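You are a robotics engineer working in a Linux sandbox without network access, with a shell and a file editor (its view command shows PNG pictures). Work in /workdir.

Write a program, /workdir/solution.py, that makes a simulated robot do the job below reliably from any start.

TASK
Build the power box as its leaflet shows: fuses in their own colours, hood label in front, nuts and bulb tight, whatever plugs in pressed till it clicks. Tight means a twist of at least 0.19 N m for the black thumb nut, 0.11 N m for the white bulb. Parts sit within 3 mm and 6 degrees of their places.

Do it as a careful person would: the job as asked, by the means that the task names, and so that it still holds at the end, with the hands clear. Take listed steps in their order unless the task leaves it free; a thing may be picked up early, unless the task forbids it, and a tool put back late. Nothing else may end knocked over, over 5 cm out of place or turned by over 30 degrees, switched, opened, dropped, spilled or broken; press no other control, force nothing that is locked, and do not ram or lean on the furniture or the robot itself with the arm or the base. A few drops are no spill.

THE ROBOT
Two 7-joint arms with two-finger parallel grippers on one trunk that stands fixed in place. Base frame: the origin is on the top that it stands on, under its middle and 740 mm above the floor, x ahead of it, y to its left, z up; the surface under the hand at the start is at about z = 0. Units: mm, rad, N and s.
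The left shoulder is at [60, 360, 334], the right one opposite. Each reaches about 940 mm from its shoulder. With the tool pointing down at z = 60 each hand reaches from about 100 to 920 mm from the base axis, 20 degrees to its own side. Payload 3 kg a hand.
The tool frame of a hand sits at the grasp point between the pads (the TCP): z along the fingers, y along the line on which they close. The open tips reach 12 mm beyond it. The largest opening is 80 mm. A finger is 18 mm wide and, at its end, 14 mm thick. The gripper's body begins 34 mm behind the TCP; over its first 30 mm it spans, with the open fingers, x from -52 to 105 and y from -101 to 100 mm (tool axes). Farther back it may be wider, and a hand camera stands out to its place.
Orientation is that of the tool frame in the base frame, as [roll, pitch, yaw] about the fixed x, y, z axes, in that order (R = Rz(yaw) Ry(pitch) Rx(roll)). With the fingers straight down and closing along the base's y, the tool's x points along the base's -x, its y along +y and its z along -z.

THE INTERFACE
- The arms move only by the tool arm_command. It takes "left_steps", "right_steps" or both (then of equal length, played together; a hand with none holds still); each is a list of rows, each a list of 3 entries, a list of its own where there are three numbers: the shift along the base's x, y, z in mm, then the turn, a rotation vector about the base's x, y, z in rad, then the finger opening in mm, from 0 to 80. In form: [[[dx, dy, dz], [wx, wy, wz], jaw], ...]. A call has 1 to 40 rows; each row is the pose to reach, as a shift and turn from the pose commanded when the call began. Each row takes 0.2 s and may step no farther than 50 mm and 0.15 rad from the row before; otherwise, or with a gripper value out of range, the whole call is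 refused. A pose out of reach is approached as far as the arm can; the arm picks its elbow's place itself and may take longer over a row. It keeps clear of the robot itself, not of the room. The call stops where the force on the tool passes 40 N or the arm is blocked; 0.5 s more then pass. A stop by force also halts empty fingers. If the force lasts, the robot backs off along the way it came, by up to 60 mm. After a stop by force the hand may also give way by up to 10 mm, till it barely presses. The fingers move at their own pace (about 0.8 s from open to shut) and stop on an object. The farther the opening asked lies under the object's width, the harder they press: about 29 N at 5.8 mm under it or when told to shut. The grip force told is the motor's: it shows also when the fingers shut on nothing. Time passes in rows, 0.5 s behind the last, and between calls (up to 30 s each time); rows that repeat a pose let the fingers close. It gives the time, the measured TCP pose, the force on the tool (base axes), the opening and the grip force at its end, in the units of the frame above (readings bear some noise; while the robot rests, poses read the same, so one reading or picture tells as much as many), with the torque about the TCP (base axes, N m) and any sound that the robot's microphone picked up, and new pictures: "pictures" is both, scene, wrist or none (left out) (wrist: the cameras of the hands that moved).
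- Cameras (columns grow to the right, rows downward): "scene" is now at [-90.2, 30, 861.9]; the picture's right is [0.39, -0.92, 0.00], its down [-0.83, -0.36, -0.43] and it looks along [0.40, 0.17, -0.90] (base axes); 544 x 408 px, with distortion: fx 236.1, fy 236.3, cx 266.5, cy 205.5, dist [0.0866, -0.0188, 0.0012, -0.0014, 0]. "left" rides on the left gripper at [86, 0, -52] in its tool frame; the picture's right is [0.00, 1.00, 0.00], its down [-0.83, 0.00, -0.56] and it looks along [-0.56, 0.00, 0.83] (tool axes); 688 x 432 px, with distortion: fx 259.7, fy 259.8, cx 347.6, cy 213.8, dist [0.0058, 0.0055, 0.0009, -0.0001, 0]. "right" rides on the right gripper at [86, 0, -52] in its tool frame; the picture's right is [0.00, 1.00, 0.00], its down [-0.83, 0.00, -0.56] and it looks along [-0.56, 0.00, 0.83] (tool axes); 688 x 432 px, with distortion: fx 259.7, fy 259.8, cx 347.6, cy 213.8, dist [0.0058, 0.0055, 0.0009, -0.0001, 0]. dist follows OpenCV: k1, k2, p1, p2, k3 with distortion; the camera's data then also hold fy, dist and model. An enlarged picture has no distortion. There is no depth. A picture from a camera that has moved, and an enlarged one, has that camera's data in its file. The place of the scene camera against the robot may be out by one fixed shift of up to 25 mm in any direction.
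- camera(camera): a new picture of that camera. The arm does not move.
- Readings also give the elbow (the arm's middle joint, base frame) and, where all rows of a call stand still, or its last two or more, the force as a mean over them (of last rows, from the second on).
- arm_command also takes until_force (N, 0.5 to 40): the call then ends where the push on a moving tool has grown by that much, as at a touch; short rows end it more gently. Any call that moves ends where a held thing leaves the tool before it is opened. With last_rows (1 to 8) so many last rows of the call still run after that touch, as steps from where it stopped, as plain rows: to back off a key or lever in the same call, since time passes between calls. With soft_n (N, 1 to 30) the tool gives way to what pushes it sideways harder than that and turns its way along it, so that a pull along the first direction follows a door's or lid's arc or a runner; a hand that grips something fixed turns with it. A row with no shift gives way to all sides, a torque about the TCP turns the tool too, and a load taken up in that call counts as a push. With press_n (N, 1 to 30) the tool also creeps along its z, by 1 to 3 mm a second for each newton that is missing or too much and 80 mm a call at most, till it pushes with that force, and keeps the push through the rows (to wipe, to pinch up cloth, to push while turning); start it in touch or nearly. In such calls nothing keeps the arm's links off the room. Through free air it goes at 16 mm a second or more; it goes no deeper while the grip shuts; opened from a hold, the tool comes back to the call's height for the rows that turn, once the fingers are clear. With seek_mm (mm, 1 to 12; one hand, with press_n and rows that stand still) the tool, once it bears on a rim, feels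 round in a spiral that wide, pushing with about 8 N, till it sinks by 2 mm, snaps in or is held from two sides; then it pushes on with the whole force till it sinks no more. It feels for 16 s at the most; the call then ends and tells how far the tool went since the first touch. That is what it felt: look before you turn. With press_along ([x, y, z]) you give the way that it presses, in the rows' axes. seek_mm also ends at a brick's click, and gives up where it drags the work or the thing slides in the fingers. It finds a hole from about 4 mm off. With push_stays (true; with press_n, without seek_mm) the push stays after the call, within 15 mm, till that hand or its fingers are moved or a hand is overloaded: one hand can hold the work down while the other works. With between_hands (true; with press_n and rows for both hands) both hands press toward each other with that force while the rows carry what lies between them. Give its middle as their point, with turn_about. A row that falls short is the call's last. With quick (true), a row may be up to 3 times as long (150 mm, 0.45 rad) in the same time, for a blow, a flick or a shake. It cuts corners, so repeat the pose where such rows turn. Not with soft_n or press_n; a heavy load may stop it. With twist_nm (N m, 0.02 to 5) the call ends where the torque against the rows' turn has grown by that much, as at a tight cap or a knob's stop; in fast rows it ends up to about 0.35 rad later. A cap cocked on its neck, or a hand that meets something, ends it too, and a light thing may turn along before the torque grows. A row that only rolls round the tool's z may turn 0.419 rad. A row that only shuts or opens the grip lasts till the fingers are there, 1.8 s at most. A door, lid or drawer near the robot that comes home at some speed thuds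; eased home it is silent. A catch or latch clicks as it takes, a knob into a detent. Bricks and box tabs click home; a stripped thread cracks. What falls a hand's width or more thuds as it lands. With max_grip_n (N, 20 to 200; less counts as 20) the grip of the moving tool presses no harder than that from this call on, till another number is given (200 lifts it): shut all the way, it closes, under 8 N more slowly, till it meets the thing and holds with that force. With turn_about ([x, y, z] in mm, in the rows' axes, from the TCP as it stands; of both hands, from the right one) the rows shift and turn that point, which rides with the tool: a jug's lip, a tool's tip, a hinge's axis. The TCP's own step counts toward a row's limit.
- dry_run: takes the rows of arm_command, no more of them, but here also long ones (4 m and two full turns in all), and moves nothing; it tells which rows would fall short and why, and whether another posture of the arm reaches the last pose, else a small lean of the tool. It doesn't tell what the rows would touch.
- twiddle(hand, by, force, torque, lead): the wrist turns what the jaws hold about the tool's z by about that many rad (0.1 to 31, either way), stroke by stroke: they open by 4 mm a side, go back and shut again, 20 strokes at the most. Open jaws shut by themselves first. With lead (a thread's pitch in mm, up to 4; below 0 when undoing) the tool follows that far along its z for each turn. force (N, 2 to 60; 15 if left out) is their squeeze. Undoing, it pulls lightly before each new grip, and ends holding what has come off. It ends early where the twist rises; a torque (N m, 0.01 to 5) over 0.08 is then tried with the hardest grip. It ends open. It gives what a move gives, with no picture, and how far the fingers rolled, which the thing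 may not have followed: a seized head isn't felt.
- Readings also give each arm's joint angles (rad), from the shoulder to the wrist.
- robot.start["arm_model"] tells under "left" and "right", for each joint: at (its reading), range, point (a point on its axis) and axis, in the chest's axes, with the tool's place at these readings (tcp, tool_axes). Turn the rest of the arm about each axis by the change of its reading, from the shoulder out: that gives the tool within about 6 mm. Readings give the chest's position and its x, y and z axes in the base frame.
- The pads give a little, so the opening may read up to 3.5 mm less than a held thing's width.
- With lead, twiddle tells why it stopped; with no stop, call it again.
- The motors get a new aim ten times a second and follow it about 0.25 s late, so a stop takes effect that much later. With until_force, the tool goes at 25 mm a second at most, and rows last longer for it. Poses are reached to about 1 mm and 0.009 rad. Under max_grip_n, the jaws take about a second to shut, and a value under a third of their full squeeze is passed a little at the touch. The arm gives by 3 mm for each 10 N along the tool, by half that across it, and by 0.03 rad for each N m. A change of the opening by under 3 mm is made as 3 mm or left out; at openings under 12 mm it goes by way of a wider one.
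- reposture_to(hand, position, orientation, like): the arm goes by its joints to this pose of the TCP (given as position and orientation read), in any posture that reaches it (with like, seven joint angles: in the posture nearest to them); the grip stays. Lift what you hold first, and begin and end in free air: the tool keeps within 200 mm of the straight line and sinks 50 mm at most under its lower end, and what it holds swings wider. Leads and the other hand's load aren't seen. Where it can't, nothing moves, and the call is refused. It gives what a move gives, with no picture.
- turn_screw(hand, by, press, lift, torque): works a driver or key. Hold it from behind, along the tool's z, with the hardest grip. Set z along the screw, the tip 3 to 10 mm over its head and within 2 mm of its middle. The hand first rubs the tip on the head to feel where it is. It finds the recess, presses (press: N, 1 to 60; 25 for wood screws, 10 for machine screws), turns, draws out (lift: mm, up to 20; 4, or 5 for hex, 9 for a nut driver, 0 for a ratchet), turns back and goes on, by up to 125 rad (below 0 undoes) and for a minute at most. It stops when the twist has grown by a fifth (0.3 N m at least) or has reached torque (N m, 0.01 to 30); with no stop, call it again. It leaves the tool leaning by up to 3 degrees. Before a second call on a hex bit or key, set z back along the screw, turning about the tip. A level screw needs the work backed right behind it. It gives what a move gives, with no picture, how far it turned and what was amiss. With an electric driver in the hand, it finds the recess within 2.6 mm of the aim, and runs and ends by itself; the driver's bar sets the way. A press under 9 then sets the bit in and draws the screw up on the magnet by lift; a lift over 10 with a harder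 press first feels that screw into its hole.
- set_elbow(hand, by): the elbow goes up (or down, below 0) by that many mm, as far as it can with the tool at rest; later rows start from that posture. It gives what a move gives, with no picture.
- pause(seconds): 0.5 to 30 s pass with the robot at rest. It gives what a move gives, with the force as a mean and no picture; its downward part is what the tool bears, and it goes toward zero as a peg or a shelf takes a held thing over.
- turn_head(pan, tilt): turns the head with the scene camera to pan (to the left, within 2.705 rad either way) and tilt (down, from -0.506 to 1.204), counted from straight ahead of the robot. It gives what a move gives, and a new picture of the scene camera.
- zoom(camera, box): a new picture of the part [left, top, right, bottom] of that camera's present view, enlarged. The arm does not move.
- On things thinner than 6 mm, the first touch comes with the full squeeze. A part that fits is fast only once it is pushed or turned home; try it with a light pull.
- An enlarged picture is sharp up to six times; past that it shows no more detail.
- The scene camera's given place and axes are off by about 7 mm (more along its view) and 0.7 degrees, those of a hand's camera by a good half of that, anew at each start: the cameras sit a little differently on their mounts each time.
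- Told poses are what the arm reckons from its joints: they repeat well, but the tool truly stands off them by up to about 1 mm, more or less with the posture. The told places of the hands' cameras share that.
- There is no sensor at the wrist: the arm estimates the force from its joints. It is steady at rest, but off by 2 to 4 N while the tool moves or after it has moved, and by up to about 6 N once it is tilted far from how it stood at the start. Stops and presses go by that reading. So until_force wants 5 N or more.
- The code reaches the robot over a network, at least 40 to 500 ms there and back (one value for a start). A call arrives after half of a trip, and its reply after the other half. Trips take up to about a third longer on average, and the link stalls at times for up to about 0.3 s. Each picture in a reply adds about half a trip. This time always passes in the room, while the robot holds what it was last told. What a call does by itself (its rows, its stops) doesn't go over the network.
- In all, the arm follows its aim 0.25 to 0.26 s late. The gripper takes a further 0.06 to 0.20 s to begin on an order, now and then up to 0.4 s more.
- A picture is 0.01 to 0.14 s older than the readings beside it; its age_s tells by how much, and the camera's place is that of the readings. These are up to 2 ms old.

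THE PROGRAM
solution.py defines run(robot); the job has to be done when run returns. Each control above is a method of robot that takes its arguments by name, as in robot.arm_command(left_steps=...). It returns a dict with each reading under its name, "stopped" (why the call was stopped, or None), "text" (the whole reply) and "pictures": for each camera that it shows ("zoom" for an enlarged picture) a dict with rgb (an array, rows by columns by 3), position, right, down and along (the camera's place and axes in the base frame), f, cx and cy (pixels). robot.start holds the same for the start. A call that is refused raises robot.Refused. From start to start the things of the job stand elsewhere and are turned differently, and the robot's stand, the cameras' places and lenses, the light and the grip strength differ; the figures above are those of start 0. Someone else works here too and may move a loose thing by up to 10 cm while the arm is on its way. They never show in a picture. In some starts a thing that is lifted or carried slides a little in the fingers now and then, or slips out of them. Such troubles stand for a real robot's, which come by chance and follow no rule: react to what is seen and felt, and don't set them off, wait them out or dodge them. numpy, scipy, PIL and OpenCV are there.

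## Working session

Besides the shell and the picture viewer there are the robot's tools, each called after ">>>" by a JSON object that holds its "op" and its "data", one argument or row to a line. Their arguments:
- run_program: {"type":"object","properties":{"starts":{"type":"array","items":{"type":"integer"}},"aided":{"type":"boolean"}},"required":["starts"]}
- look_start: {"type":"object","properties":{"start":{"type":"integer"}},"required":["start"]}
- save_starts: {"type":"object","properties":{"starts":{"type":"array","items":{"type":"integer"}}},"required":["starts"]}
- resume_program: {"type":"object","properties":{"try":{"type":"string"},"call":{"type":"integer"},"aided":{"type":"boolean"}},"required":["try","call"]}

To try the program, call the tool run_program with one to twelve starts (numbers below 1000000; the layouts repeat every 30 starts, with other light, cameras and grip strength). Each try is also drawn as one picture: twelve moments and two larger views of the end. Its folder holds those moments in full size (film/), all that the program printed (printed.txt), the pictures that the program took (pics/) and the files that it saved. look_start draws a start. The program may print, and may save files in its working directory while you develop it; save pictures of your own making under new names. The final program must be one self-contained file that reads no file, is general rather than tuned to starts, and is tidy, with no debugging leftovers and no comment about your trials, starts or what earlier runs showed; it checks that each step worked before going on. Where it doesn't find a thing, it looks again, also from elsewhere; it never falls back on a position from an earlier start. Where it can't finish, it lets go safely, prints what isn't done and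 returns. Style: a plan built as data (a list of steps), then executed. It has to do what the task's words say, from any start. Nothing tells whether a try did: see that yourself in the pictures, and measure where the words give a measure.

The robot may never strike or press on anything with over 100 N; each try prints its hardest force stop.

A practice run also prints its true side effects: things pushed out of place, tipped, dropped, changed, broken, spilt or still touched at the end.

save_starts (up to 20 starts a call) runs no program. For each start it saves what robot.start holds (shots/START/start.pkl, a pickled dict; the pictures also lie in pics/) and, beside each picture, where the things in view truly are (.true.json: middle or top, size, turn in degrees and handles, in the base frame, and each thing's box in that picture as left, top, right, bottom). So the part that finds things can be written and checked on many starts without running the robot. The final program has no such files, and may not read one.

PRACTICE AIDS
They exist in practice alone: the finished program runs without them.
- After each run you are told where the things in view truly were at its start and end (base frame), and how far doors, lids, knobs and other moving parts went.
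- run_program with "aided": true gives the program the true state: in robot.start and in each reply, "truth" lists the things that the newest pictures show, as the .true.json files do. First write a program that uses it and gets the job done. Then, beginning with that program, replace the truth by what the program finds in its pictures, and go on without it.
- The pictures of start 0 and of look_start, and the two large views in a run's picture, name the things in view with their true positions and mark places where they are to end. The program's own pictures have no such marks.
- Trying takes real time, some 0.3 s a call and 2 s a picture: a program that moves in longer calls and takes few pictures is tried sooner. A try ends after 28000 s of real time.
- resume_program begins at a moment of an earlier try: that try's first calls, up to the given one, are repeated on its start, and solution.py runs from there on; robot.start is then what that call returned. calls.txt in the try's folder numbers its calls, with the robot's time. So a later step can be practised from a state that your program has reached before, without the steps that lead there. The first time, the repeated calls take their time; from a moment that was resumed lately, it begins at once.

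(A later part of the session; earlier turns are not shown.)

```bash
cd /workdir && cat src/85_lookout.py src/90_job.py
```

```text
# ---------------------------------------------------------------------------
# Keeping track of things
# ---------------------------------------------------------------------------

LARGE_THINGS = [HOOD, CHASSIS, LEAFLET]
SMALL_THINGS = [PLATE, RACK, *[CELL] * len(WELLS), BULB, STAND, RELAY, BOARD, PLUG, RED_FUSE, BLUE_FUSE, NUT, NUT]
LIKELY = 0.33

# Where to look when a thing isn't near its last place: the point on the table and the camera's height.
OUTLOOKS = [((420, 290), 590), ((420, -290), 590), ((170, 0), 400), ((400, 620), 400), ((400, -620), 400), ((560, 0), 400)]


class Lookout(Bench):
    """A bench that finds its things in the hand cameras' pictures."""

    def __init__(self, robot):
        super().__init__(robot)
        self.outline, self.table_colours = None, {}

    def spots(self, margin, spacing=6):
        """Places on the table, at least `margin` from its edges."""
        grid = np.mgrid[-60:900:spacing, -1000:1000:spacing].reshape(2, -1).T
        return grid[within(self.outline, grid, margin)]

    def survey(self):
        """Looks over the whole table with both cameras and finds everything on it."""
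        for arm in self.arms:
            arm.glide(arm.tool.shifted((-20, 0, 400 - arm.tool.p[2])))
        tints = [self.first_look(arm, np.array([*point, height])) for arm, (point, height) in zip(self.arms, OUTLOOKS)]
        self.outline = table_outline(tints)
        self.fixtures, self.things = [MOUNTS, surroundings(self.outline)], []
        for kind in LARGE_THINGS + SMALL_THINGS:
            find = search(kind, tints, self.spots(60 if kind in LARGE_THINGS else 15), [(t.kind.shape, t.frame) for t in self.things])
            self.things.append(Thing(kind, find.frame, lost=find.likeness < LIKELY))
            for t in tints:
                t.explain(kind.solids if find.likeness > LIKELY else [], find.frame)
                if kind is LARGE_THINGS[-1]:
                    t.confine(self.outline)
        self.things = [t for t in self.things if t.kind.grips or t.kind in LARGE_THINGS or not t.lost]

    def first_look(self, arm, eye):
        """Finds how an arm's camera sits, and takes its view of the table."""
        for shift in (0, 40, -40):
            tool = arm.facing(eye + shift * X, eye * (1, 1, 0), 0)
            self.travel(easiest(self.ways(arm, [tool], 0, 80)))
            if arm.calibrate():
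                break
        view = arm.panorama(3)
        self.table_colours[arm] = table_colour(view)
        return self.tints(arm, view, None)

    def tints(self, arm, view, sought):
        """The colours in a view that the known things don't account for, apart from the one that is sought."""
        tints = Tints(view, self.table_colours[arm])
        tints.explain(MOUNTS.solids + COLUMNS, Frame())
        if sought:
            for thing in self.things:
                if sought not in (thing, thing.carrier) and not thing.lost:
                    tints.explain(thing.kind.solids, thing.frame)
            tints.confine(self.outline)
        return tints

    def screens(self, thing):
        """The things that may hide part of this one."""
        return [(t.kind.shape, t.frame) for t in self.things if t.is_near(thing, 150) and not t.lost]

    def fit(self, thing, views, cov):
        return fit_edges([(thing.kind.shape, view) for view in views], thing.frame, cov, self.screens(thing))

    def refit(self, thing, views, *covs):
        """Corrects a thing's pose, with the first doubt that lets it fit about as well as any; tells whether it does."""
        fits = [self.fit(thing, views, cov) for cov in covs]
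        fit = next(fit for fit in fits if fit.support > max(other.support for other in fits) - 0.06)
        if fit.support > 0.4:
            thing.put(fit.frame, thing.carrier)
        return fit.support > 0.4

    def examine(self, arm, thing):
        """Makes sure from near by that a thing lies as was thought, and corrects its pose and its neighbours'."""
        kind, view = thing.kind, arm.look(thing.corners, 50)
        for other in self.things:
            if other.is_near(thing, 30) and not other.carrier and other.kind is not LEAFLET:
                self.refit(other, [view], doubt((3, 3, 1), (0.3, 0.3, 1 + 60 / other.kind.radius)))
        spots = np.mgrid[-30:31:5, -30:31:5].reshape(2, -1).T + thing.middle[:2]
        expected = thing.frame, doubt((3, 3, 1), (1, 1, 1 + 60 / kind.radius), pivot=thing.middle - thing.frame.p), 0.1
        find = search(kind, [self.tints(arm, view, thing)], spots, self.screens(thing), [expected], 1)
        if find.likeness < LIKELY:
            thing.ghosts.append(thing.frame)
            thing.lose(thing.frame)
            raise Setback(f"the {kind.name} isn't where it was")
        as_thought = kind.alike(thing.frame, find.frame, 12, 15)
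        thing.put(kind.nearest(find.frame, thing.frame))
        if not as_thought:
            raise Setback(f"the {kind.name} lies otherwise than was thought")
        return view

    def overlook(self, point, height, tried):
        """Takes a camera to a new place over a point of the table; returns its arm."""
        target, ways = np.array([*point, 0]), []
        eyes = [target + (dx, dy, height) for dx, dy in itertools.product((0, -130, 130), repeat=2)]
        prices = [np.linalg.norm((eye - target)[:2]) / 100 + 5 * any(np.linalg.norm(eye - other) < 100 for other in tried) for eye in eyes]
        for arm in [arm for arm in self.arms if arm.load] or self.arms:
            tools = [arm.facing(eye, target, bearing) for eye in eyes for bearing in range(0, 360, 45)]
            ways += self.ways(arm, tools, np.repeat(prices, 8) + 2 * arm.parked, arm.jaw)
        way = easiest(ways)
        if way:
            self.go(way)
            tried.append(way.tool(way.arm.camera.p))
        return way and way.arm

    def relocate(self, thing):
        """Looks for a lost thing, first around its last place and then all over the table."""
        kind, last, tried = thing.kind, thing.middle[:2], []
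        spots = self.spots(15)
        near = spots[np.linalg.norm(spots - last, axis=1) < 200]
        outlooks = sorted(OUTLOOKS, key=lambda outlook: np.linalg.norm(outlook[0] - last) - outlook[1])
        for (point, height), region in [*[((last, 260 + kind.radius), near)] * 2, *((outlook, spots) for outlook in outlooks)]:
            arm = len(region) and self.overlook(point, height, tried)
            if not arm:
                continue
            tints = self.tints(arm, arm.panorama(2 if height < 500 else 3), thing)
            for ghost in thing.ghosts[:-1]:
                tints.explain(kind.solids, ghost)
            others = [(t.kind.shape, t.frame) for t in self.things if thing not in (t, t.carrier) and not t.lost]
            find = search(kind, [tints], region, others)
            if find.likeness > LIKELY:
                return thing.put(find.frame)
        thing.ghosts.clear()
        raise Setback(f"the {kind.name} is nowhere to be seen")


# ---------------------------------------------------------------------------
# Handling parts
# ---------------------------------------------------------------------------

TIPS = 11.3
DETOUR = 2.5


class Handler(Lookout):
    """A lookout that takes things up, puts them down and pushes on them."""

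    def reach_for(self, thing, way):
        """Brings the open fingers around a thing, steering by the camera."""
        arm, kind, hold = way.arm, thing.kind, thing.frame.inv @ way.tool
        self.go(way, HOVER)
        views = [] if thing.carrier else [self.examine(arm, thing)]
        if views and not self.room(arm, thing).fits_hand(*stacked([thing.frame @ hold]), way.jaw, 1, 0)[0]:
            raise arm.failure(way.tool, f"there is too little room at the {kind.name}")
        for height, shift in ((HOVER, 2), (22, 1))[len(views):]:
            arm.move(Frame([*(thing.frame @ hold).p[:2], arm.tool.p[2]], (thing.frame @ hold).R))
            arm.move((thing.frame @ hold).raised(height))
            views.append(arm.look(thing.corners))
            if not self.refit(thing, views, doubt(shift, (0.5, 0.5, 1), pivot=thing.middle - thing.frame.p)):
                thing.lose(thing.frame)
                raise arm.failure(way.tool, f"the {kind.name} doesn't show as it should")
        arm.settle((thing.frame @ hold).raised(22))
        if arm.feel(thing.frame @ hold, 10, 8) and not arm.is_at(thing.frame @ hold, 2):
            raise arm.failure(way.tool, f"the fingers met something at the {kind.name}")
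        arm.settle(thing.frame @ hold)

    def take(self, thing, way):
        arm = way.arm
        self.reach_for(thing, way)
        arm.set_jaw(0)
        if abs(arm.opening + JAW_ROOM - way.jaw) > 4.5:
            arm.set_jaw(way.jaw)
            thing.lose(thing.frame)
            raise arm.failure(way.tool, f"the fingers didn't get hold of the {thing.kind.name}")
        across = arm.tool.R[:, 1]
        thing.put(thing.frame.shifted(across * (across @ (arm.tool.p - thing.middle))), arm)
        arm.load = thing
        self.check_hold(arm, 0.5)
        arm.move(arm.tool.raised(HOVER))

    def check_hold(self, arm, shift=0.12):
        """Sees how the load sits in the fingers, in which it may have slid."""
        thing, R, pivot = arm.load, arm.tool.R, arm.tool.p - arm.load.frame.p
        spreads = (shift, 2 * shift), ((0.8, 0.4, 0.8), (1, 2, 1)), ((3, 0.6, 4), (2, 9, 2))
        return self.refit(thing, [arm.look(thing.corners)], *(doubt(*spread, R, pivot) for spread in spreads))

    def release(self, arm, carrier=None):
        """Opens the fingers and lifts them clear."""
        thing, arm.load = arm.load, None
        thing.put(thing.frame, carrier)
        arm.set_jaw(arm.opening + JAW_ROOM + 0.5)
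        arm.move(arm.tool.raised(HOVER - 10))

    def way_to_leave(self, arm, frame, rise=HOVER):
        """The easiest way to bring the load to a pose as it is held now."""
        holds = Holds(arm.load.kind, [(arm.load.local.inv, arm.opening + JAW_ROOM, 0)])
        return easiest(Stop(holds, frame, {arm: self.room(arm)}, rise).all_ways())

    def rests(self, thing):
        """Poses in which a thing could be put down on free parts of the table."""
        kind, room, spots = thing.kind, self.room(self.arms[0], thing), self.spots(70 + thing.kind.radius / 2, 25)
        turns = [about(Z, yaw) @ R for R in [np.eye(3)][kind.shaky:] + list(kind.lying[:1]) for yaw in range(0, 360, 30)
                 if R[2, 2] != 1 or yaw < 360 / kind.symmetry]
        for middle in ((430, 0), (400, 200), (400, -200), (280, 0), (480, 400), (480, -400)):
            for R in turns:
                skins = kind.resting(0, 0, R)(kind.skin[::3]) + np.c_[spots, np.zeros(len(spots))][:, None]
                free = np.array([~room.heights(skins, margin).any(1) for margin in (14, 40, 70, 110)])
                merit = np.where(free[0], free.sum(0) - np.linalg.norm(spots - middle, axis=1) / 70, -np.inf)
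                if np.isfinite(merit.max()):
                    yield kind.resting(*spots[merit.argmax()], R)

    def set_down(self, way):
        """Puts the load on the table, where the way ends."""
        arm, thing = way.arm, way.arm.load
        rest = way.tool @ thing.local
        self.go(way, HOVER)
        sure = self.check_hold(arm)
        goal = rest @ thing.local.inv if sure and thing.kind.alike(way.tool @ thing.local, rest, 5, 5) else way.tool
        arm.feel(goal.raised(-3), 3)
        self.release(arm)
        thing.put(thing.kind.resting(*thing.middle[:2], rest.R))
        if not self.refit(thing, [arm.look(thing.corners, 20)], doubt((3, 3, 0.7), (1, 1, 3))):
            thing.lose(thing.frame)

    def put_aside(self, arm, goal=None):
        """Puts the load on the table, if possible so that it can be carried on to the goal's stops from there."""
        thing, rooms, best = arm.load, self.rooms(arm.load), (np.inf, None)
        for count, rest in enumerate(self.rests(thing)):
            way = self.way_to_leave(arm, rest)
            if way and way.cost < best[0]:
                onward = best_transfer(stops(thing.kind, rest, rooms), goal, best[0] - way.cost).cost if goal else 0
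                best = min(best, (way.cost + min(onward, 40), way), key=lambda option: option[0])
            if best[0] < 4 + count / 3:
                break
        if best[1] is None:
            raise Setback(f"there is no place to put the {thing.kind.name} down")
        self.set_down(best[1])

    def detour(self, thing, start, goal, bound):
        """The first half of the cheapest way to the goal by a place on the table, at the cost of the whole."""
        rooms, best = self.rooms(thing), Transfer()
        for count, rest in enumerate(self.rests(thing)):
            between, limit = stops(thing.kind, rest, rooms), min(bound, best.cost) - DETOUR
            first = best_transfer(start, between, limit)
            if first.take:
                cost = first.cost + min(best_transfer(between, goal, limit - first.cost).cost, 40) + DETOUR
                best = min(best, Transfer(cost, first.take, first.leave), key=lambda transfer: transfer.cost)
            if min(bound, best.cost) < 8 + count / 2:
                break
        return best

    def touch(self, thing):
        """Brings the shut fingers down on top of a thing; returns their arm."""
        def top():
            return np.r_[thing.middle[:2], thing.corners[:, 2].max()]

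        leans = [(about(Z, yaw) @ about(Y, 180 + pitch), pitch) for pitch in (0, 20, -20, 40, -40) for yaw in range(0, 360, 15)]
        tools = [Frame(top() - R @ (7 * np.sign(R[2, 0]) * -bool(pitch), 0, TIPS), R) for R, pitch in leans]
        prices = [abs(pitch) / 10 for _, pitch in leans]
        way = easiest([way for arm in self.arms for way in self.ways(arm, tools, prices, 0, thing, HOVER)])
        if way is None:
            thing.lose(thing.frame)
            raise Setback(f"the {thing.kind.name} is out of reach")
        arm, planned = way.arm, top()
        self.go(way, HOVER)
        if not thing.carrier:
            self.examine(arm, thing)
        self.refit(thing, [arm.look(thing.corners)], doubt(1.5, 1))
        goal = way.tool.shifted(top() - planned)
        arm.move(goal.raised(12))
        arm.feel(goal.raised(-6), 3)
        return arm

    def free(self, thing):
        """Slides a thing that the fingers can't get around to where there is more room."""
        def crowding(shift):
            stop = Stop(thing.kind.holds[1], thing.frame.shifted(shift), rooms)
            return min(stop.family_costs(arm).min() for arm in rooms)

        arm, rooms = self.touch(thing), self.rooms(thing)
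        room, skin, shares = rooms[arm], thing.frame(thing.kind.skin), np.linspace(0.15, 1, 7)[:, None]
        shifts = [length * about(Z, bearing)[:, 0] for length in (30, 55) for bearing in range(0, 360, 30)]
        shifts = [shift for shift in shifts if room.over(skin + (shares * shift)[:, None], 1.5, -3).all()
                  and np.isfinite(room.crowding(arm.tool.p + shares * shift, np.tile(arm.tool.R, (7, 1, 1)), 0)).all()]
        if shifts:
            shift = min(shifts, key=crowding)
            arm.press(6, rows=2)
            arm.press(6, shift[:2], rows=14)
            thing.put(thing.frame.shifted(shift))
        arm.move(arm.tool.raised(HOVER))
        self.examine(arm, thing)


# ---------------------------------------------------------------------------
# The job
# ---------------------------------------------------------------------------

@dataclass(frozen=True)
class Step:
    """One part goes into its seat in the host's frame; `mouth` mm above the seat it meets the rim.

    It may have to click home, or be screwed down a thread of some `pitch` and tightened with a `twist` in N m.
    One that `covers` its host hides it from the camera on the way."""
    name: str
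    part: Kind
    host: Kind
    seat: Frame
    mouth: float
    clicks: bool = False
    pitch: float = 0
    twist: float = 0
    covers: bool = False

    @property
    def rise(self):
        """How far above its seat the part is clear of the host."""
        return max(HOVER, self.host.shape.corners[:, 2].max() + 15 - self.seat.p[2])


PLAN = [
    *(Step(f"cell {k + 1} into its well", CELL, CHASSIS, flat(x, y, 14), 18) for k, (x, y) in enumerate(WELLS)),
    Step("red fuse into the red holder", RED_FUSE, CHASSIS, flat(78, -42, 18), 12, clicks=True),
    Step("blue fuse into the blue holder", BLUE_FUSE, CHASSIS, flat(78, 42, 18), 12, clicks=True),
    Step("relay into its socket", RELAY, CHASSIS, flat(78, 0, 18), 12, clicks=True),
    Step("charger board into its slot", BOARD, CHASSIS, flat(119.1, 0, 14), 16, clicks=True),
    Step("contact plate over the studs", PLATE, CHASSIS, flat(-40, 0, 82), 18.5),
    *(Step(f"thumb nut {k + 1} onto its stud", NUT, CHASSIS, flat(x, 0, 88), 12.5, pitch=1, twist=0.27)
      for k, x in enumerate(STUDS)),
    Step("hood on, label in front", HOOD, CHASSIS, flat(0, 0, 14), 8, clicks=True, covers=True),
    Step("plug into MAIN", PLUG, HOOD, flat(92, 0, 107), 14.5, clicks=True),
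    Step("bulb into LAMP", BULB, HOOD, flat(-92, 0, 108), 16.5, pitch=3, twist=0.17)]

PUSHES = (16, 24, 30, 30)
MOVES_PER_STEP = 30


class Builder(Handler):
    """Carries out steps, each move chosen from how things stand."""

    def __init__(self, robot):
        super().__init__(robot)
        self.built, self.clicked = [], []

    def seat(self, step):
        return self.first(step.host).frame @ step.seat

    def goal(self, step, thing):
        return stops(step.part, self.seat(step), self.rooms(thing), step.rise)

    def sits(self, step, thing, proud=0):
        """Whether a thing is in the step's seat, or at most `proud` mm straight above it."""
        seat = self.seat(step)
        return step.part.alike(seat.raised(np.clip((thing.frame.p - seat.p)[2], 0, proud)), thing.frame, 2.8, 6)

    def carry_out(self, step):
        """Works at a step until it is done; tells whether it is."""
        for _ in range(MOVES_PER_STEP):
            try:
                if self.advance(step):
                    return True
            except Setback as setback:
                print(f"{step.name}: {setback}")
        return False

    def advance(self, step):
        """Makes the next move toward a step; tells whether that has finished it."""
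        host = self.first(step.host)
        spare = [thing for thing in self.things if thing.kind is step.part and thing not in self.built]
        for thing in (host, *spare):
            if thing.lost:
                self.relocate(thing)
                if thing is not host and self.sits(step, thing, step.mouth - 2):
                    thing.put(thing.frame, host)
        thing = next((thing for thing in spare if thing.carrier), None)
        if thing is None:
            self.fetch(step, spare)
        elif thing.carrier is host:
            self.finish(step, thing)
        else:
            self.deliver(step, thing)
        return thing in self.built

    def fetch(self, step, spare):
        """Takes up the handiest spare part; one that can't go straight to its seat is put down where it can."""
        options, bound = [], np.inf
        for thing in sorted(spare, key=lambda thing: np.linalg.norm(thing.middle - self.seat(step).p)):
            ends = stops(step.part, thing.frame, self.rooms(thing)), self.goal(step, thing)
            options.append((best_transfer(*ends, bound), thing, ends))
            bound = min(bound, options[-1][0].cost)
            if bound < 3:
                break
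        direct, thing, ends = min(options, key=lambda option: option[0].cost)
        around = self.detour(thing, *ends, direct.cost) if direct.cost > 10 else Transfer()
        if around.cost < direct.cost:
            arm, rest = around.take.arm, around.leave.tool @ around.take.tool.inv @ thing.frame
            self.take(thing, around.take)
            way = self.way_to_leave(arm, rest)
            self.set_down(way) if way else self.put_aside(arm, ends[1])
        elif direct.take:
            if step.covers:
                self.go(direct.leave, HOVER)
                self.check_host(direct.leave.arm, self.first(step.host))
            self.take(thing, direct.take)
        else:
            self.free(thing)

    def check_host(self, arm, host):
        spreads = ((2, 2, 1), (0.3, 0.3, 0.7)), ((12, 12, 1.5), (0.3, 0.3, 5))
        if not self.refit(host, [arm.look(host.corners)], *(doubt(*spread) for spread in spreads)):
            host.lose(host.frame)
            raise Setback(f"the {host.kind.name} isn't where it was")

    def deliver(self, step, thing):
        """Brings the part in the hand into its seat, and presses it home unless it is to be screwed."""
        arm, host = thing.carrier, self.first(step.host)
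        way = self.way_to_leave(arm, self.seat(step), step.rise)
        if way is None or way.cost > 25:
            return self.put_aside(arm, self.goal(step, thing))
        seat = host.frame.inv @ way.tool @ thing.local
        self.go(way, step.rise)
        if not self.check_hold(arm):
            self.put_aside(arm, self.goal(step, thing))
            raise Setback(f"the {step.part.name} had shifted in the fingers")
        if not step.covers:
            self.check_host(arm, host)
        tool = host.frame @ seat @ thing.local.inv
        if not (tool.is_near(way.tool, 15, 6) and self.room(arm).fits_hand(*stacked([tool]), way.jaw, 1, 0)[0]):
            raise Setback("the way in isn't as planned")
        arm.clicked = False
        if not self.enter(step, arm, host, seat):
            arm.failures.append(way.tool)
            self.put_aside(arm, self.goal(step, thing))
            raise Setback(f"the {step.part.name} didn't go in")
        if not step.twist:
            self.push_home(step, arm, thing, host.frame @ seat @ thing.local.inv)
        self.release(arm, host)
        self.inspect(step, arm, thing)

    def enter(self, step, arm, host, seat):
        """Lowers the load past the rim of its seat, feeling for the way in if need be; tells whether it is in."""
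        def above(height):
            return (host.frame @ seat).raised(height) @ arm.load.local.inv

        def is_under(height):
            return arm.tool.p[2] < above(height).p[2]

        arm.move(above(step.rise))
        for seek in (0, 3, 5):
            if arm.feel(above(step.mouth + 3), 10, 8) and not is_under(step.mouth + 5):
                break
            if not step.covers:
                place = host.frame @ seat
                self.refit(host, [arm.look(place(step.part.shape.corners))],
                           doubt((1, 1, 0.5), (0.2, 0.2, 0.3), pivot=place.p - host.frame.p))
            arm.settle(above(step.mouth + 2.5))
            arm.feel(above(-2))
            if seek and not is_under(step.mouth - 2):
                arm.press(10, seek_mm=seek)
            if is_under(step.mouth - 2):
                return True
            arm.move(arm.tool.raised(5))
            self.check_hold(arm)
        return False

    def push_home(self, step, arm, thing, over):
        """Pushes down, harder and harder until the click if there is one, keeping the tool over a pose."""
        for force in PUSHES if step.clicks else (8,):
            if not arm.clicked:
                arm.press(force, np.clip(over.p - arm.tool.p, -1, 1)[:2])
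        if arm.clicked:
            self.clicked.append(thing)

    def inspect(self, step, arm, thing):
        """Looks whether a part that the fingers have just left is in its seat, or at least on the way in."""
        host = self.first(step.host)
        if thing in self.clicked:
            return thing.put(step.part.nearest(self.seat(step), thing.frame), host)
        view = arm.look(thing.corners, 25)
        self.refit(host, [view], doubt((1, 1, 0.5), (0.2, 0.2, 0.3), pivot=thing.frame.p - host.frame.p))
        if not self.refit(thing, [view], doubt(0.7, 0.7), doubt(2.5, 3)):
            thing.lose(thing.frame)
        elif not self.sits(step, thing, step.mouth - 2):
            thing.put(thing.frame)

    def finish(self, step, thing):
        """Screws a part down or pushes it home where that is still to do, and makes sure that it sits."""
        if step.twist:
            self.screw(step, thing)
        elif thing not in self.clicked and (step.clicks or not self.sits(step, thing)):
            arm = self.touch(thing)
            arm.clicked = False
            self.push_home(step, arm, thing, arm.tool)
            arm.move(arm.tool.raised(HOVER))
            self.inspect(step, arm, thing)
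        if thing.lost or not self.sits(step, thing):
            thing.local, thing.carrier = thing.frame, None
            raise Setback(f"the {step.part.name} doesn't sit as it should")
        thing.put(step.part.nearest(self.seat(step), thing.frame), thing.carrier)
        self.built.append(thing)

    def screw(self, step, thing):
        """Turns a part down its thread from straight above until it is tight."""
        ways = Stop(step.part.holds[0], thing.frame, self.rooms(thing)).all_ways()
        if not ways:
            raise Setback(f"there is no room to turn the {step.part.name}")
        way = min(ways, key=lambda way: way.effort + roll_cost(way, ways))
        arm, hold = way.arm, thing.frame.inv @ way.tool
        self.reach_for(thing, way)
        for _ in range(8):
            turns = np.clip((thing.frame.p - self.seat(step).p)[2] / step.pitch + 1, 1, 2.5 / step.pitch)
            stopped = arm.order("twiddle", hand=arm.side, by=2 * np.pi * max(turns, 1), force=12, torque=step.twist, lead=0.5)
            arm.jaw = min(arm.opening, 80)
            self.refit(thing, [arm.look(thing.corners)], doubt((0.7, 0.7, 2), 0.7))
            if stopped:
                break
            upright = Frame(thing.frame.p, self.seat(step).R)
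            arm.settle(step.part.nearest(upright, arm.tool @ hold.inv) @ hold)
        arm.move(arm.tool.raised(HOVER))
        if "twist" not in stopped:
            raise arm.failure(way.tool, f"the {step.part.name} didn't get tight")
        self.inspect(step, arm, thing)

    def let_go(self):
        """Leaves both hands empty and clear of everything."""
        for arm, _ in itertools.product(self.arms, range(3)):
            try:
                if arm.load:
                    self.put_aside(arm)
            except Setback as setback:
                print(f"letting go: {setback}")
        for arm in self.arms:
            if not arm.parked and not arm.load:
                arm.glide(arm.tool.raised(HOVER))


def roll_cost(way, ways):
    """The mean cost of the poses that the tool passes when it rolls a quarter turn to either side."""
    near = [other.cost for other in ways if other.arm is way.arm and other.tool.R[:, 0] @ way.tool.R[:, 0] > -0.1]
    return (sum(near) + 12 * (ROUND // 2 + 1 - len(near))) / (ROUND // 2 + 1)


def run(robot):
    builder, todo = Builder(robot), list(PLAN)
    try:
        builder.survey()
        while todo and builder.carry_out(todo[0]):
            print(f"done: {todo.pop(0).name}")
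    finally:
        builder.let_go()
        for step in todo:
            print(f"NOT DONE: {step.name}")
```

```bash
cd /workdir && cat src/70_arm.py src/80_bench.py src/60_room.py
```

```text
# ---------------------------------------------------------------------------
# The arms
# ---------------------------------------------------------------------------

class Setback(Exception):
    """A step didn't go as planned; it may be tried again after a fresh look."""


class Balk(Setback):
    """The robot refused a move."""


def listed(values):
    return [float(v) for v in values]


class Arm:
    """One arm with its gripper and camera. `readings` is shared by both arms and kept up to date."""

    def __init__(self, robot, readings, side):
        self.robot, self.readings, self.side = robot, readings, side
        self.sign = 1 if side == "left" else -1
        chest = Frame(readings["chest position"], np.array(readings["chest axes"]).T)
        self.chain = Chain(readings["arm_model"][side], chest)
        self.lens = View(readings["pictures"][side])
        self.mount, self.correction = self.tool.inv @ self.lens.told, Frame()
        self.jaw, self.parked, self.load, self.clicked, self.failures = 80.0, False, None, False, []

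    @property
    def tool(self):
        angles = self.readings[f"{self.side}_orientation"]
        return Frame(self.readings[f"{self.side}_position"], Rotation.from_euler("xyz", angles).as_matrix())

    frame = tool

    @property
    def q(self):
        return np.array(self.readings[f"{self.side}_joint angles"])

    @property
    def opening(self):
        return self.readings[f"{self.side}_gripper_width"]

    @property
    def camera(self):
        """The camera's frame within the tool's."""
        return self.mount @ self.correction

    def rods(self, q):
        """This arm in a posture, as rods for the other one to keep off."""
        (p,), (R,), (points,), (axes,) = self.chain.forward(q[None])
        return [(points[0] - 81 * axes[1], points[0] + 81 * axes[1], 73), (points[0], points[2], 75),
                (points[3], points[4], 130), (p - 220 * R[:, 2], p - 60 * R[:, 2], 135)]

    def reluctance(self, tool):
        """A cost for a pose near one at which something has gone wrong."""
        steps = [other.step_to(tool) for other in self.failures]
        return sum(6 * np.exp(-4 * step[3:] @ step[3:]) for step in steps if np.linalg.norm(step[:2]) < 25)

    def failure(self, tool, why):
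        self.failures.append(tool)
        return Setback(why)

    def order(self, control, **arguments):
        """Works a control; returns why it was stopped, if it was."""
        try:
            reply = getattr(self.robot, control)(**arguments)
        except self.robot.Refused as refusal:
            raise Balk(f"the robot refused a move ({refusal})") from None
        self.readings.update(reply)
        self.clicked |= "snap" in str(reply.get("heard"))
        stopped = reply["stopped"] or ""
        if self.load and (self.opening < 1.5 or "left the tool" in stopped):
            thing, self.load = self.load, None
            thing.lose(thing.kind.resting(*thing.middle[:2], thing.frame.R))
            raise Setback(f"the {thing.kind.name} slipped out of the fingers")
        return stopped

    def rows(self, steps, **options):
        rows = [[listed(step[:3]), listed(step[3:]), float(self.jaw)] for step in steps]
        return self.order("arm_command", **{f"{self.side}_steps": rows}, **options)

    def glide(self, goal, stride=40, **options):
        """Moves in a straight line, by at most `stride` mm a row."""
        step = self.tool.step_to(goal)
        count = int(np.clip(np.ceil(max(np.linalg.norm(step[:3]) / stride, np.linalg.norm(step[3:]) / 0.12)), 1, 40))
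        return self.rows([step * (k + 1) / count for k in range(count)], **options)

    def is_at(self, goal, mm):
        return self.tool.is_near(goal, mm, 3)

    def move(self, goal):
        """Glides through free air, and makes sure that it gets there."""
        if self.glide(goal) or not self.is_at(goal, 6):
            raise self.failure(goal, "the arm didn't get where it was sent")

    def settle(self, goal):
        """Makes up for the little by which the arm misses a pose."""
        for _ in range(2):
            if not self.is_at(goal, 0.45):
                self.glide(goal)

    def feel(self, goal, stride=5, force=6):
        """Glides until it touches something; a touch counts when it is felt twice at the same place."""
        for _ in range(5):
            start = self.tool.p
            if not self.glide(goal, stride, until_force=force):
                return False
            if np.linalg.norm(self.tool.p - start) < 1.5:
                break
        return True

    def press(self, force, aside=(0, 0), rows=5, **options):
        """Pushes straight down with a force, and shifts sideways by so many mm as it does."""
        steps = [np.r_[aside, np.zeros(4)] * (k + 1) / rows for k in range(rows)]
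        return self.rows(steps, press_n=force, press_along=[0, 0, -1], **options)

    def set_jaw(self, opening):
        self.jaw = np.clip(opening, 0, 80)
        self.rows([np.zeros(6)])

    def reposture(self, q):
        """Goes by the joints to a posture; tells whether the robot found a way."""
        goal = self.chain.pose(q)
        try:
            stopped = self.order("reposture_to", hand=self.side, position=listed(goal.p), like=listed(q),
                                 orientation=listed(Rotation.from_matrix(goal.R).as_euler("xyz")))
        except Balk:
            return False
        self.parked = False
        if stopped or not self.is_at(goal, 12):
            raise Setback("the arm didn't get where it was sent")
        return True

    def swing(self, q):
        """Goes to a posture, in stages where the robot finds no way there at once."""
        for _ in range(5):
            if self.reposture(q):
                return
            if self.tool.is_near(self.chain.pose(q), 50, 15) and np.abs(q - self.q).max() < 0.5:
                return self.move(self.chain.pose(q))
            if not any(self.reposture(self.q + share * (q - self.q)) for share in (0.5, 0.3, 0.7, 0.15)):
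                break
        raise Balk("the robot finds no way there")

    def zoom(self, low, high):
        """An enlarged picture that holds at least the pixels between the two corners."""
        size = self.lens.size
        half = size / 2 * np.clip(((high - low) / size).max(), 1 / 6, 1)
        middle = np.clip((low + high) / 2, half, size - half)
        box = [int(round(v)) for v in (*(middle - half), *(middle + half))]
        return self.robot.zoom(camera=self.side, box=box)["pictures"]["zoom"]

    def view(self, picture):
        view = View(picture, self.correction)
        view.screens = [(FINGER, self.tool @ frame) for frame in finger_frames(self.opening)]
        return view

    def look(self, points, border=12):
        """A view of these points, with so many mm around them."""
        self.lens.frame = self.tool @ self.camera
        pixels = np.clip(self.lens.project(points), 0, self.lens.size)
        pad = border * self.lens.focal[0] / max(self.lens.depth(points).mean(), 60)
        return self.view(self.zoom(pixels.min(0) - pad, pixels.max(0) + pad))

    def panorama(self, tiles):
        """The camera's whole view, put together from tiles x tiles enlarged pictures."""
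        size, picture = self.lens.size * tiles, None
        for corner in itertools.product(range(tiles), repeat=2):
            low = self.lens.size * corner / tiles
            tile = self.zoom(low - 3, low + self.lens.size / tiles + 3)
            focal = self.lens.focal[0] * tiles
            picture = picture or dict(tile, rgb=np.zeros((*size[::-1], 3), np.uint8), f=focal, fy=focal,
                                      cx=(size[0] - 1) / 2, cy=(size[1] - 1) / 2)
            scale = focal / tile["f"]
            warp = np.c_[scale * np.eye(2), (size - 1) / 2 - scale * np.array([tile["cx"], tile["cy"]])]
            cv2.warpAffine(tile["rgb"], warp, tuple(size), picture["rgb"], borderMode=cv2.BORDER_TRANSPARENT)
        return self.view(picture)

    def calibrate(self):
        """Finds where the camera truly sits on the gripper from pictures of the fingers."""
        pairs = []
        for opening in (80, 16):
            self.set_jaw(opening)
            lines = finger_lines(self.opening)
            for points in np.split(self.tool(lines.points), 2 if opening > 40 else 1):
                view = self.look(points, 10)
                view.frame, view.screens = self.tool.inv @ view.told, []
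                pairs.append((lines, view))
        fit = fit_edges(pairs, Frame(), doubt(4.5, 0.35))
        if fit.support > 0.6:
            self.correction = self.mount.inv @ fit.frame.inv @ self.mount
        return fit.support > 0.6

    def facing(self, eye, target, bearing):
        """The tool pose that aims the camera from `eye` at `target`, with the fingers toward the bearing."""
        along = unit(np.subtract(target, eye))
        right = unit(np.cross(about(Z, bearing)[:, 0], along))
        return Frame(eye, np.c_[right, np.cross(along, right), along]) @ self.camera.inv


# ---------------------------------------------------------------------------
# The bench: what stands where, and getting about in it
# ---------------------------------------------------------------------------

PARKED = np.array([-2.2, 0.05, 0, 1.85, 0, 1.25, 0])


@dataclass(eq=False)
class Thing:
    """A thing on its own, in a hand or built into another thing; `local` is its frame within that carrier's.

    `ghosts` are poses at which it was expected in vain."""
    kind: Kind
    local: Frame
    carrier: object = None
    lost: bool = False
    ghosts: list = field(default_factory=list)

    @property
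    def frame(self):
        return self.carrier.frame @ self.local if self.carrier else self.local

    @property
    def middle(self):
        return self.frame(self.kind.middle)

    @property
    def corners(self):
        return self.frame(self.kind.shape.corners)

    def put(self, frame, carrier=None):
        self.local, self.carrier, self.lost = (carrier.frame.inv @ frame if carrier else frame), carrier, False

    def lose(self, last):
        self.local, self.carrier, self.lost = last, None, True

    def is_near(self, other, mm):
        return other is not self and np.linalg.norm(other.middle - self.middle) < self.kind.radius + other.kind.radius + mm


def surroundings(outline):
    """The wall behind the table and the benches beside it."""
    (_, right), (far, left) = np.sort(outline, 0)[1:3]
    return Kind("surroundings", [block(far + 195, 0, 400, 2000, 0, 1500, None),
                                 *(block(400, y, 1100, 800, 0, 280, None) for y in (right - 500, left + 500))], None)


class Bench:
    """Both arms and all things, and the ways between them."""

    def __init__(self, robot):
        readings = dict(robot.start)
        self.arms = [Arm(robot, readings, side) for side in ("left", "right")]
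        self.things, self.fixtures = [], [MOUNTS]

    def other(self, arm):
        return self.arms[arm is self.arms[0]]

    def first(self, kind):
        return next(thing for thing in self.things if thing.kind is kind)

    def room(self, arm, without=None, standing=False):
        """The obstacles for one arm, with the other one parked or where it is standing."""
        items = [(t.kind, t.frame) for t in self.things if t is not without and t.carrier is not arm]
        other = self.other(arm)
        return Room([*((kind, Frame()) for kind in self.fixtures), *items], [*TRUNK, *other.rods(other.q if standing else PARKED)])

    def rooms(self, without):
        return {arm: self.room(arm, without) for arm in self.arms}

    def cargo(self, arm):
        return arm.load.local(arm.load.kind.skin) if arm.load else np.zeros((1, 3))

    def ways(self, arm, tools, prices, jaw, without=None, rise=0):
        """The ways to those of the tool poses that are clear and within reach."""
        room, (places, axes) = self.room(arm, without), stacked(tools)
        costs = np.where(room.over(placed(self.cargo(arm), places, axes), 4, 4), prices, np.inf)
        return list(ways_to(arm, room, places, axes, jaw, costs + room.crowding(places, axes, jaw), rise).values())

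    def travel(self, way, rise=0):
        """Brings the tool to `rise` mm above a way's pose: straight up, across by the joints, straight down."""
        arm, goal = way.arm, way.tool.raised(rise)
        jaw = arm.jaw if arm.load else way.jaw
        (q,), (reached,) = arm.chain.solve(*stacked([goal]), way.q[None], 15, relax=False)
        route = reached and find_route(arm.chain, self.room(arm, standing=True), arm.q, q, max(arm.opening, jaw), self.cargo(arm))
        if not route:
            raise arm.failure(goal, "there is no clear way")
        lift, swings = route
        if lift:
            arm.move(arm.tool.raised(lift))
        try:
            for posture in swings:
                arm.swing(posture)
        except Setback as setback:
            arm.failures.append(goal)
            if isinstance(setback, Balk):
                self.back_off(arm)
            raise
        if abs(jaw - arm.jaw) > 1:
            arm.set_jaw(jaw)
        arm.move(goal)

    def go(self, way, rise=0):
        """Travels, with the other arm out of the way."""
        idle = self.other(way.arm)
        if not idle.parked:
            self.travel(Way(0, idle, idle.chain.pose(PARKED), PARKED, idle.jaw))
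            idle.parked = True
        self.travel(way, rise)

    def back_off(self, arm):
        """Moves the tool a little to where it is farther from the robot's own body."""
        room, tool = self.room(arm, standing=True), arm.tool
        places = tool.p + 30 * unit([step for step in itertools.product((-1, 0, 1), (-1, 0, 1), (0, 1)) if any(step)])
        axes = np.tile(tool.R, (len(places), 1, 1))
        q, good = arm.chain.solve(places, axes, np.tile(arm.q, (len(places), 1)), 15, relax=False)
        good &= room.fits_hand(places, axes, arm.opening, 9, 9) & room.over(placed(self.cargo(arm), places, axes), 9, 9)
        berth = np.minimum(room.hand_berth(places, axes), room.arm_berth(arm.chain, q)) + 20 * np.minimum(arm.chain.margin(q), 0.3)
        if good.any():
            arm.glide(Frame(places[good][berth[good].argmax()], tool.R))


# ---------------------------------------------------------------------------
# Keeping clear
# ---------------------------------------------------------------------------

def finger_skin(opening):
    return np.vstack([f(FINGER_SKIN) for f in finger_frames(opening)])


class Room:
    """Obstacles: things as maps of their heights, and the robot's tall bodies as rods (end, end, radius)."""

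    CORNER, SIZE = np.array([-400, -1000]), (2000, 1400)

    def __init__(self, items, rods):
        self.rods, self.maps, self.outlines = rods, {}, []
        for kind, frame in items:
            for solid in (s for s in kind.solids if not s.mark):
                rings = frame(solid.rings)
                for layer in zip(rings[:-1], rings[1:]):
                    points = np.vstack(layer)
                    hull = cv2.convexHull(np.round((points[:, :2] - self.CORNER) * 16).astype(np.int32))
                    self.outlines.append((points[:, 2].max(), hull))
        self.outlines.sort(key=lambda outline: outline[0])

    def heights(self, points, margin):
        """The greatest height within `margin` of each point's place."""
        if margin not in self.maps:
            self.maps[margin] = grid = np.zeros(self.SIZE, np.float32)
            for top, hull in self.outlines:
                cv2.fillConvexPoly(grid, hull, top, shift=4)
                cv2.polylines(grid, [hull], True, top, max(1, int(2 * margin - 1)), shift=4)
        cells = np.clip(points[..., :2] - self.CORNER + 0.5, 0, np.array(self.SIZE[::-1]) - 1).astype(int)
        return self.maps[margin][cells[..., 1], cells[..., 0]]

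    def over(self, points, beside, above):
        return (points[..., 2] - self.heights(points, beside) > above).all(-1)

    def berth(self, points, radii=0):
        """For each set of balls, how far it stays from the rods."""
        gap = np.full(len(points), np.inf)
        for a, b, radius in self.rods:
            offsets, span = points - a, np.subtract(b, a)
            along = offsets @ span
            share = np.clip(along / (span @ span), 0, 1)
            squares = np.einsum("nij,nij->ni", offsets, offsets) + share * (share * (span @ span) - 2 * along)
            gap = np.minimum(gap, (np.sqrt(np.abs(squares)) - radii).min(1) - radius)
        return gap

    def hand_berth(self, places, axes):
        return self.berth(placed(HAND_BALLS[:, :3], places, axes), HAND_BALLS[:, 3])

    def arm_berth(self, chain, q):
        """How far the links stay from the rods; minus infinity where they come near a thing."""
        balls = chain.balls(q)
        return np.where(self.over(balls, 62, 62), self.berth(balls[:, 3:], LINK_RADII[3:]), -np.inf)

    def fits_hand(self, places, axes, opening, margin, drop=1.5):
        """Whether the fingers keep `margin` aside and `drop` above everything, and the palm somewhat more."""
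        free = self.over(placed(finger_skin(opening), places, axes), margin, drop)
        free[free] = self.over(placed(PALM_SKIN, places[free], axes[free]), margin + 2, max(drop, margin + 2))
        return free

    def crowding(self, places, axes, opening):
        """A cost for each pose of the hand: nothing with ample room, infinite where it would touch."""
        cost, tight = np.full(len(places), np.inf), tightness(self.hand_berth(places, axes))
        left = np.flatnonzero(np.isfinite(tight))
        for margin, price in ((1.5, 3.0), (4, 1.0), (9, 0.3), (16, 0.0)):
            left = left[self.fits_hand(places[left], axes[left], opening, margin)]
            cost[left] = price
        return cost + tight


def tightness(berth):
    """The cost of coming this near the robot's own body; near the limit the robot has the last word."""
    return np.interp(berth, (-14, 0, 10, 30), (10, 4, 1, 0), left=np.inf)


def postures(chain, room, places, axes, rise=0.0):
    """The least awkward clear posture for each tool pose, from which the tool can also rise, and its cost."""
    best, cost = np.zeros((len(places), 7)), np.full(len(places), np.inf)
    for swings in ((0,), (1, -1), (1.9, -1.9)):
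        todo = np.flatnonzero((cost > 0.8) & (np.linalg.norm(places - chain.shoulder, axis=1) < 960))
        if len(todo) == 0:
            break
        index = np.tile(todo, len(swings))
        q = np.vstack([chain.seeds(places[todo], axes[todo], swing) for swing in swings])
        q, good = chain.solve(places[index], axes[index], q, 45)
        berth = room.arm_berth(chain, q)
        good &= chain.margin(q) > 0.08
        if rise and good.any():
            raised = places[index[good]] + rise * Z, axes[index[good]]
            above, reached = chain.solve(*raised, q[good], 12, relax=False)
            berth[good] = np.minimum.reduce([berth[good], room.arm_berth(chain, above), room.hand_berth(*raised) + 6])
            good[good] = reached & (chain.margin(above) > 0.05)
        for i, posture, strain in zip(index[good], q[good], (chain.strain(q)[0] + tightness(berth))[good]):
            if strain < cost[i]:
                best[i], cost[i] = posture, strain
    return best, cost


def swings_clear(chain, room, start, end, opening, load):
    """Whether the arm, with the points of its load, can go straight by its joints between two postures."""
    q = start + np.linspace(0, 1, 5 + int(np.abs(end - start).max() / 0.035))[:, None] * (end - start)
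    places, axes, _, _ = chain.forward(q)
    cargo = placed(load, places, axes)
    berth = np.minimum.reduce([room.arm_berth(chain, q), room.hand_berth(places, axes), room.berth(cargo) + 10])
    gone = np.abs(q - start).max(1), np.abs(q - end).max(1)
    if (berth < np.minimum.reduce([np.full(len(q), 20), berth[0] - 2 + 30 * gone[0], berth[-1] - 2 + 30 * gone[1]])).any():
        return False
    return berth.min() > -20 and all(
        room.fits_hand(places[some], axes[some], opening, margin, margin).all() and room.over(cargo[some], margin, margin).all()
        for some, margin in ((slice(None), 4), (np.minimum(*gone) > 0.12, 16)))


def mild_swings(chain, start, end):
    """Postures that cut a swing into parts in which the tool strays little from a straight line."""
    places = chain.forward(start + np.linspace(0, 1, 15)[:, None] * (end - start))[0]
    line = places[0] + np.linspace(0, 1, 15)[:, None] * (places[-1] - places[0])
    if np.linalg.norm(places - line, axis=1).max() < 140 and places[:, 2].min() > line[:, 2].min() - 30:
        return [end]
    return mild_swings(chain, start, (start + end) / 2) + mild_swings(chain, (start + end) / 2, end)


def find_route(chain, room, start, end, opening, load):
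    """How far to rise straight up, and the postures to swing through to a place straight above the end's."""
    ends = np.array([start, end])
    places, axes, _, _ = chain.forward(ends)
    lifted, lowest_berth = [], None
    for level in np.r_[0, np.arange(places[:, 2].min() + 30, 480, 35)]:
        rises = np.maximum(0, level - places[:, 2])
        q, reached = chain.solve(places + rises[:, None] * Z, axes, ends, 15, relax=False)
        berth = np.minimum(room.arm_berth(chain, q), room.hand_berth(places + rises[:, None] * Z, axes))
        if level and not (reached & (berth > np.minimum(lowest_berth - 2, 12))).all():
            break
        lowest_berth = lowest_berth if level else berth
        lifted.append((rises[0], *q))
        if swings_clear(chain, room, *q, opening, load):
            return rises[0], mild_swings(chain, *q)
    draws = np.random.default_rng(0).normal(size=(150, 7)) * np.linspace(0.1, 0.8, 150)[:, None]
    for k, draw in enumerate(draws):
        rise, a, b = lifted[-1 - k % min(3, len(lifted))]
        via = np.clip((a + b) / 2 + draw, chain.low + 0.1, chain.high - 0.1)
        if swings_clear(chain, room, a, via, opening, load) and swings_clear(chain, room, via, b, opening, load):
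            return rise, mild_swings(chain, a, via) + mild_swings(chain, via, b)
    return None


# ---------------------------------------------------------------------------
# Choosing grasps
# ---------------------------------------------------------------------------

JAW_ROOM = 6
HOVER = 50


def possible_holds(kind, slanted):
    """Yields (tool frame within the part's, opening, price) for the holds from above, and those at a slant if asked."""
    for rank, grip in enumerate(kind.grips):
        stations = [(0, grip.height, 0, 0.0)] + [
            (pitch, height, depth, 3 + abs(pitch) / 60 + 0.3 * k + depth / 5) for pitch in np.arange(-172.5, 181, 7.5)
            for k, height in enumerate(grip.slanted) for depth in grip.depths if slanted]
        for (pitch, height, depth, price), flip in itertools.product(stations, (0, 180)[:1 + kind.symmetry % 2]):
            R = about(Z, grip.across + 90 + flip) @ about(Y, 180 + pitch)
            hold = Frame(height * Z - depth * R[:, 2], R)
            if PALM.gaps(hold.inv(kind.skin)).min() > 3 and kind.shape.gaps(hold(finger_skin(grip.width + 3))).min() > 1:
                yield hold, grip.width + JAW_ROOM, price + 1.2 * rank


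class Holds:
    """Holds on a kind of part, each with all those that differ from it only by the part's symmetry.

    Within such a family, one hold may end a transfer that another one began."""

    def __init__(self, kind, holds):
        frames, jaws, prices = zip(*holds)
        self.kind, self.price = kind, np.array(prices)
        self.places, self.axes = stacked([spin @ hold for hold in frames for spin in kind.spins])
        self.family = np.arange(len(self.places)) // kind.symmetry
        self.jaw = np.array(jaws)[self.family]


@dataclass
class Way:
    """A pose of one arm's tool, with the posture for it and the opening of the jaws."""
    cost: float
    arm: "Arm"
    tool: Frame
    q: np.ndarray
    jaw: float

    @property
    def effort(self):
        """Its cost with that of getting there."""
        return self.cost + 0.05 * np.abs(self.q - self.arm.q).max() + 0.3 * self.arm.parked


def easiest(ways):
    return min(ways, key=lambda way: way.effort, default=None)


def ways_to(arm, room, places, axes, jaws, costs, rise):
    """A way for each of the tool poses that the arm can take and rise from, by the pose's index."""
    index = np.flatnonzero(np.isfinite(costs))
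    ways = {}
    for i, q, strain in zip(index, *postures(arm.chain, room, places[index], axes[index], rise)):
        if np.isfinite(strain):
            tool = Frame(places[i], axes[i])
            ways[i] = Way(costs[i] + strain + arm.reluctance(tool), arm, tool, q, np.broadcast_to(jaws, len(costs))[i])
    return ways


class Stop:
    """A part at one pose, and the holds that each arm can take on it there."""

    def __init__(self, holds, frame, rooms, rise=HOVER):
        kind, frame = holds.kind, holds.kind.plain(frame)
        self.holds, self.rooms, self.rise = holds, rooms, rise
        self.places, self.axes = frame(holds.places), frame.R @ holds.axes
        usable = (np.abs(self.axes[:, 2, 1]) < (0.17 if kind.symmetry == ROUND else 0.6)) & (self.axes[:, 2, 2] < -0.2)
        self.costs, self.solved = {}, {arm: {} for arm in rooms}
        for arm, room in rooms.items():
            self.costs[arm] = cost = np.full(len(usable), np.inf)
            near = usable & (np.linalg.norm(self.places - arm.chain.shoulder, axis=1) < 960)
            for jaw in np.unique(holds.jaw[near]):
                some = near & (holds.jaw == jaw)
                cost[some] = room.crowding(self.places[some], self.axes[some], jaw)
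            eyes = self.places[near] + self.axes[near] @ arm.camera.p + 25 * Z
            cost[near] += ~room.over(np.linspace(frame(kind.middle), eyes, 12, axis=1)[:, 2:], 1.5, 0)
            cost += 1 + self.axes[:, 2, 2]

    def family_costs(self, arm):
        return self.costs[arm].reshape(len(self.holds.price), -1).min(1)

    def ways(self, arm, families):
        """For each of these families the ways in which the arm can take one of its holds."""
        solved, new = self.solved[arm], [f for f in families if f not in self.solved[arm]]
        costs = np.where(np.isin(self.holds.family, new), self.costs[arm], np.inf)
        solved.update({f: [] for f in new})
        for i, way in ways_to(arm, self.rooms[arm], self.places, self.axes, self.holds.jaw, costs, self.rise).items():
            solved[self.holds.family[i]].append(way)
        return [solved[f] for f in families]

    def all_ways(self):
        return [way for arm in self.rooms for ways in self.ways(arm, range(len(self.holds.price))) for way in ways]


def stops(kind, frame, rooms, rise=HOVER):
    """The stops at a pose by level, made when first needed: 0 with the holds from above, 1 with all holds."""
    return cache(lambda level: Stop(kind.holds[level], frame, rooms, rise))


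@dataclass
class Transfer:
    cost: float = np.inf
    take: Way = None
    leave: Way = None


def best_transfer(starts, ends, bound=np.inf):
    """The cheapest transfer between the stops at two poses, if it costs less than the bound."""
    best = Transfer()
    for level in (0, 1):
        if level and min(best.cost, bound) < 4:
            break
        start, end = starts(level), ends(level)
        for arm in start.rooms:
            floor = start.holds.price + start.family_costs(arm) + end.family_costs(arm)
            order = np.argsort(floor)[:np.isfinite(floor).sum()]
            for families in np.split(order, range(24, len(order), 24)):
                if len(families) == 0 or floor[families[0]] > min(best.cost, bound) - 0.5:
                    break
                for f, takes, leaves in zip(families, start.ways(arm, families), end.ways(arm, families)):
                    for take, leave in itertools.product(takes, leaves):
                        cost = start.holds.price[f] + take.effort + leave.cost + 0.1 * np.abs(take.q - leave.q).max()
                        if cost < min(best.cost, bound):
                            best = Transfer(cost, take, leave)
    return best
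```

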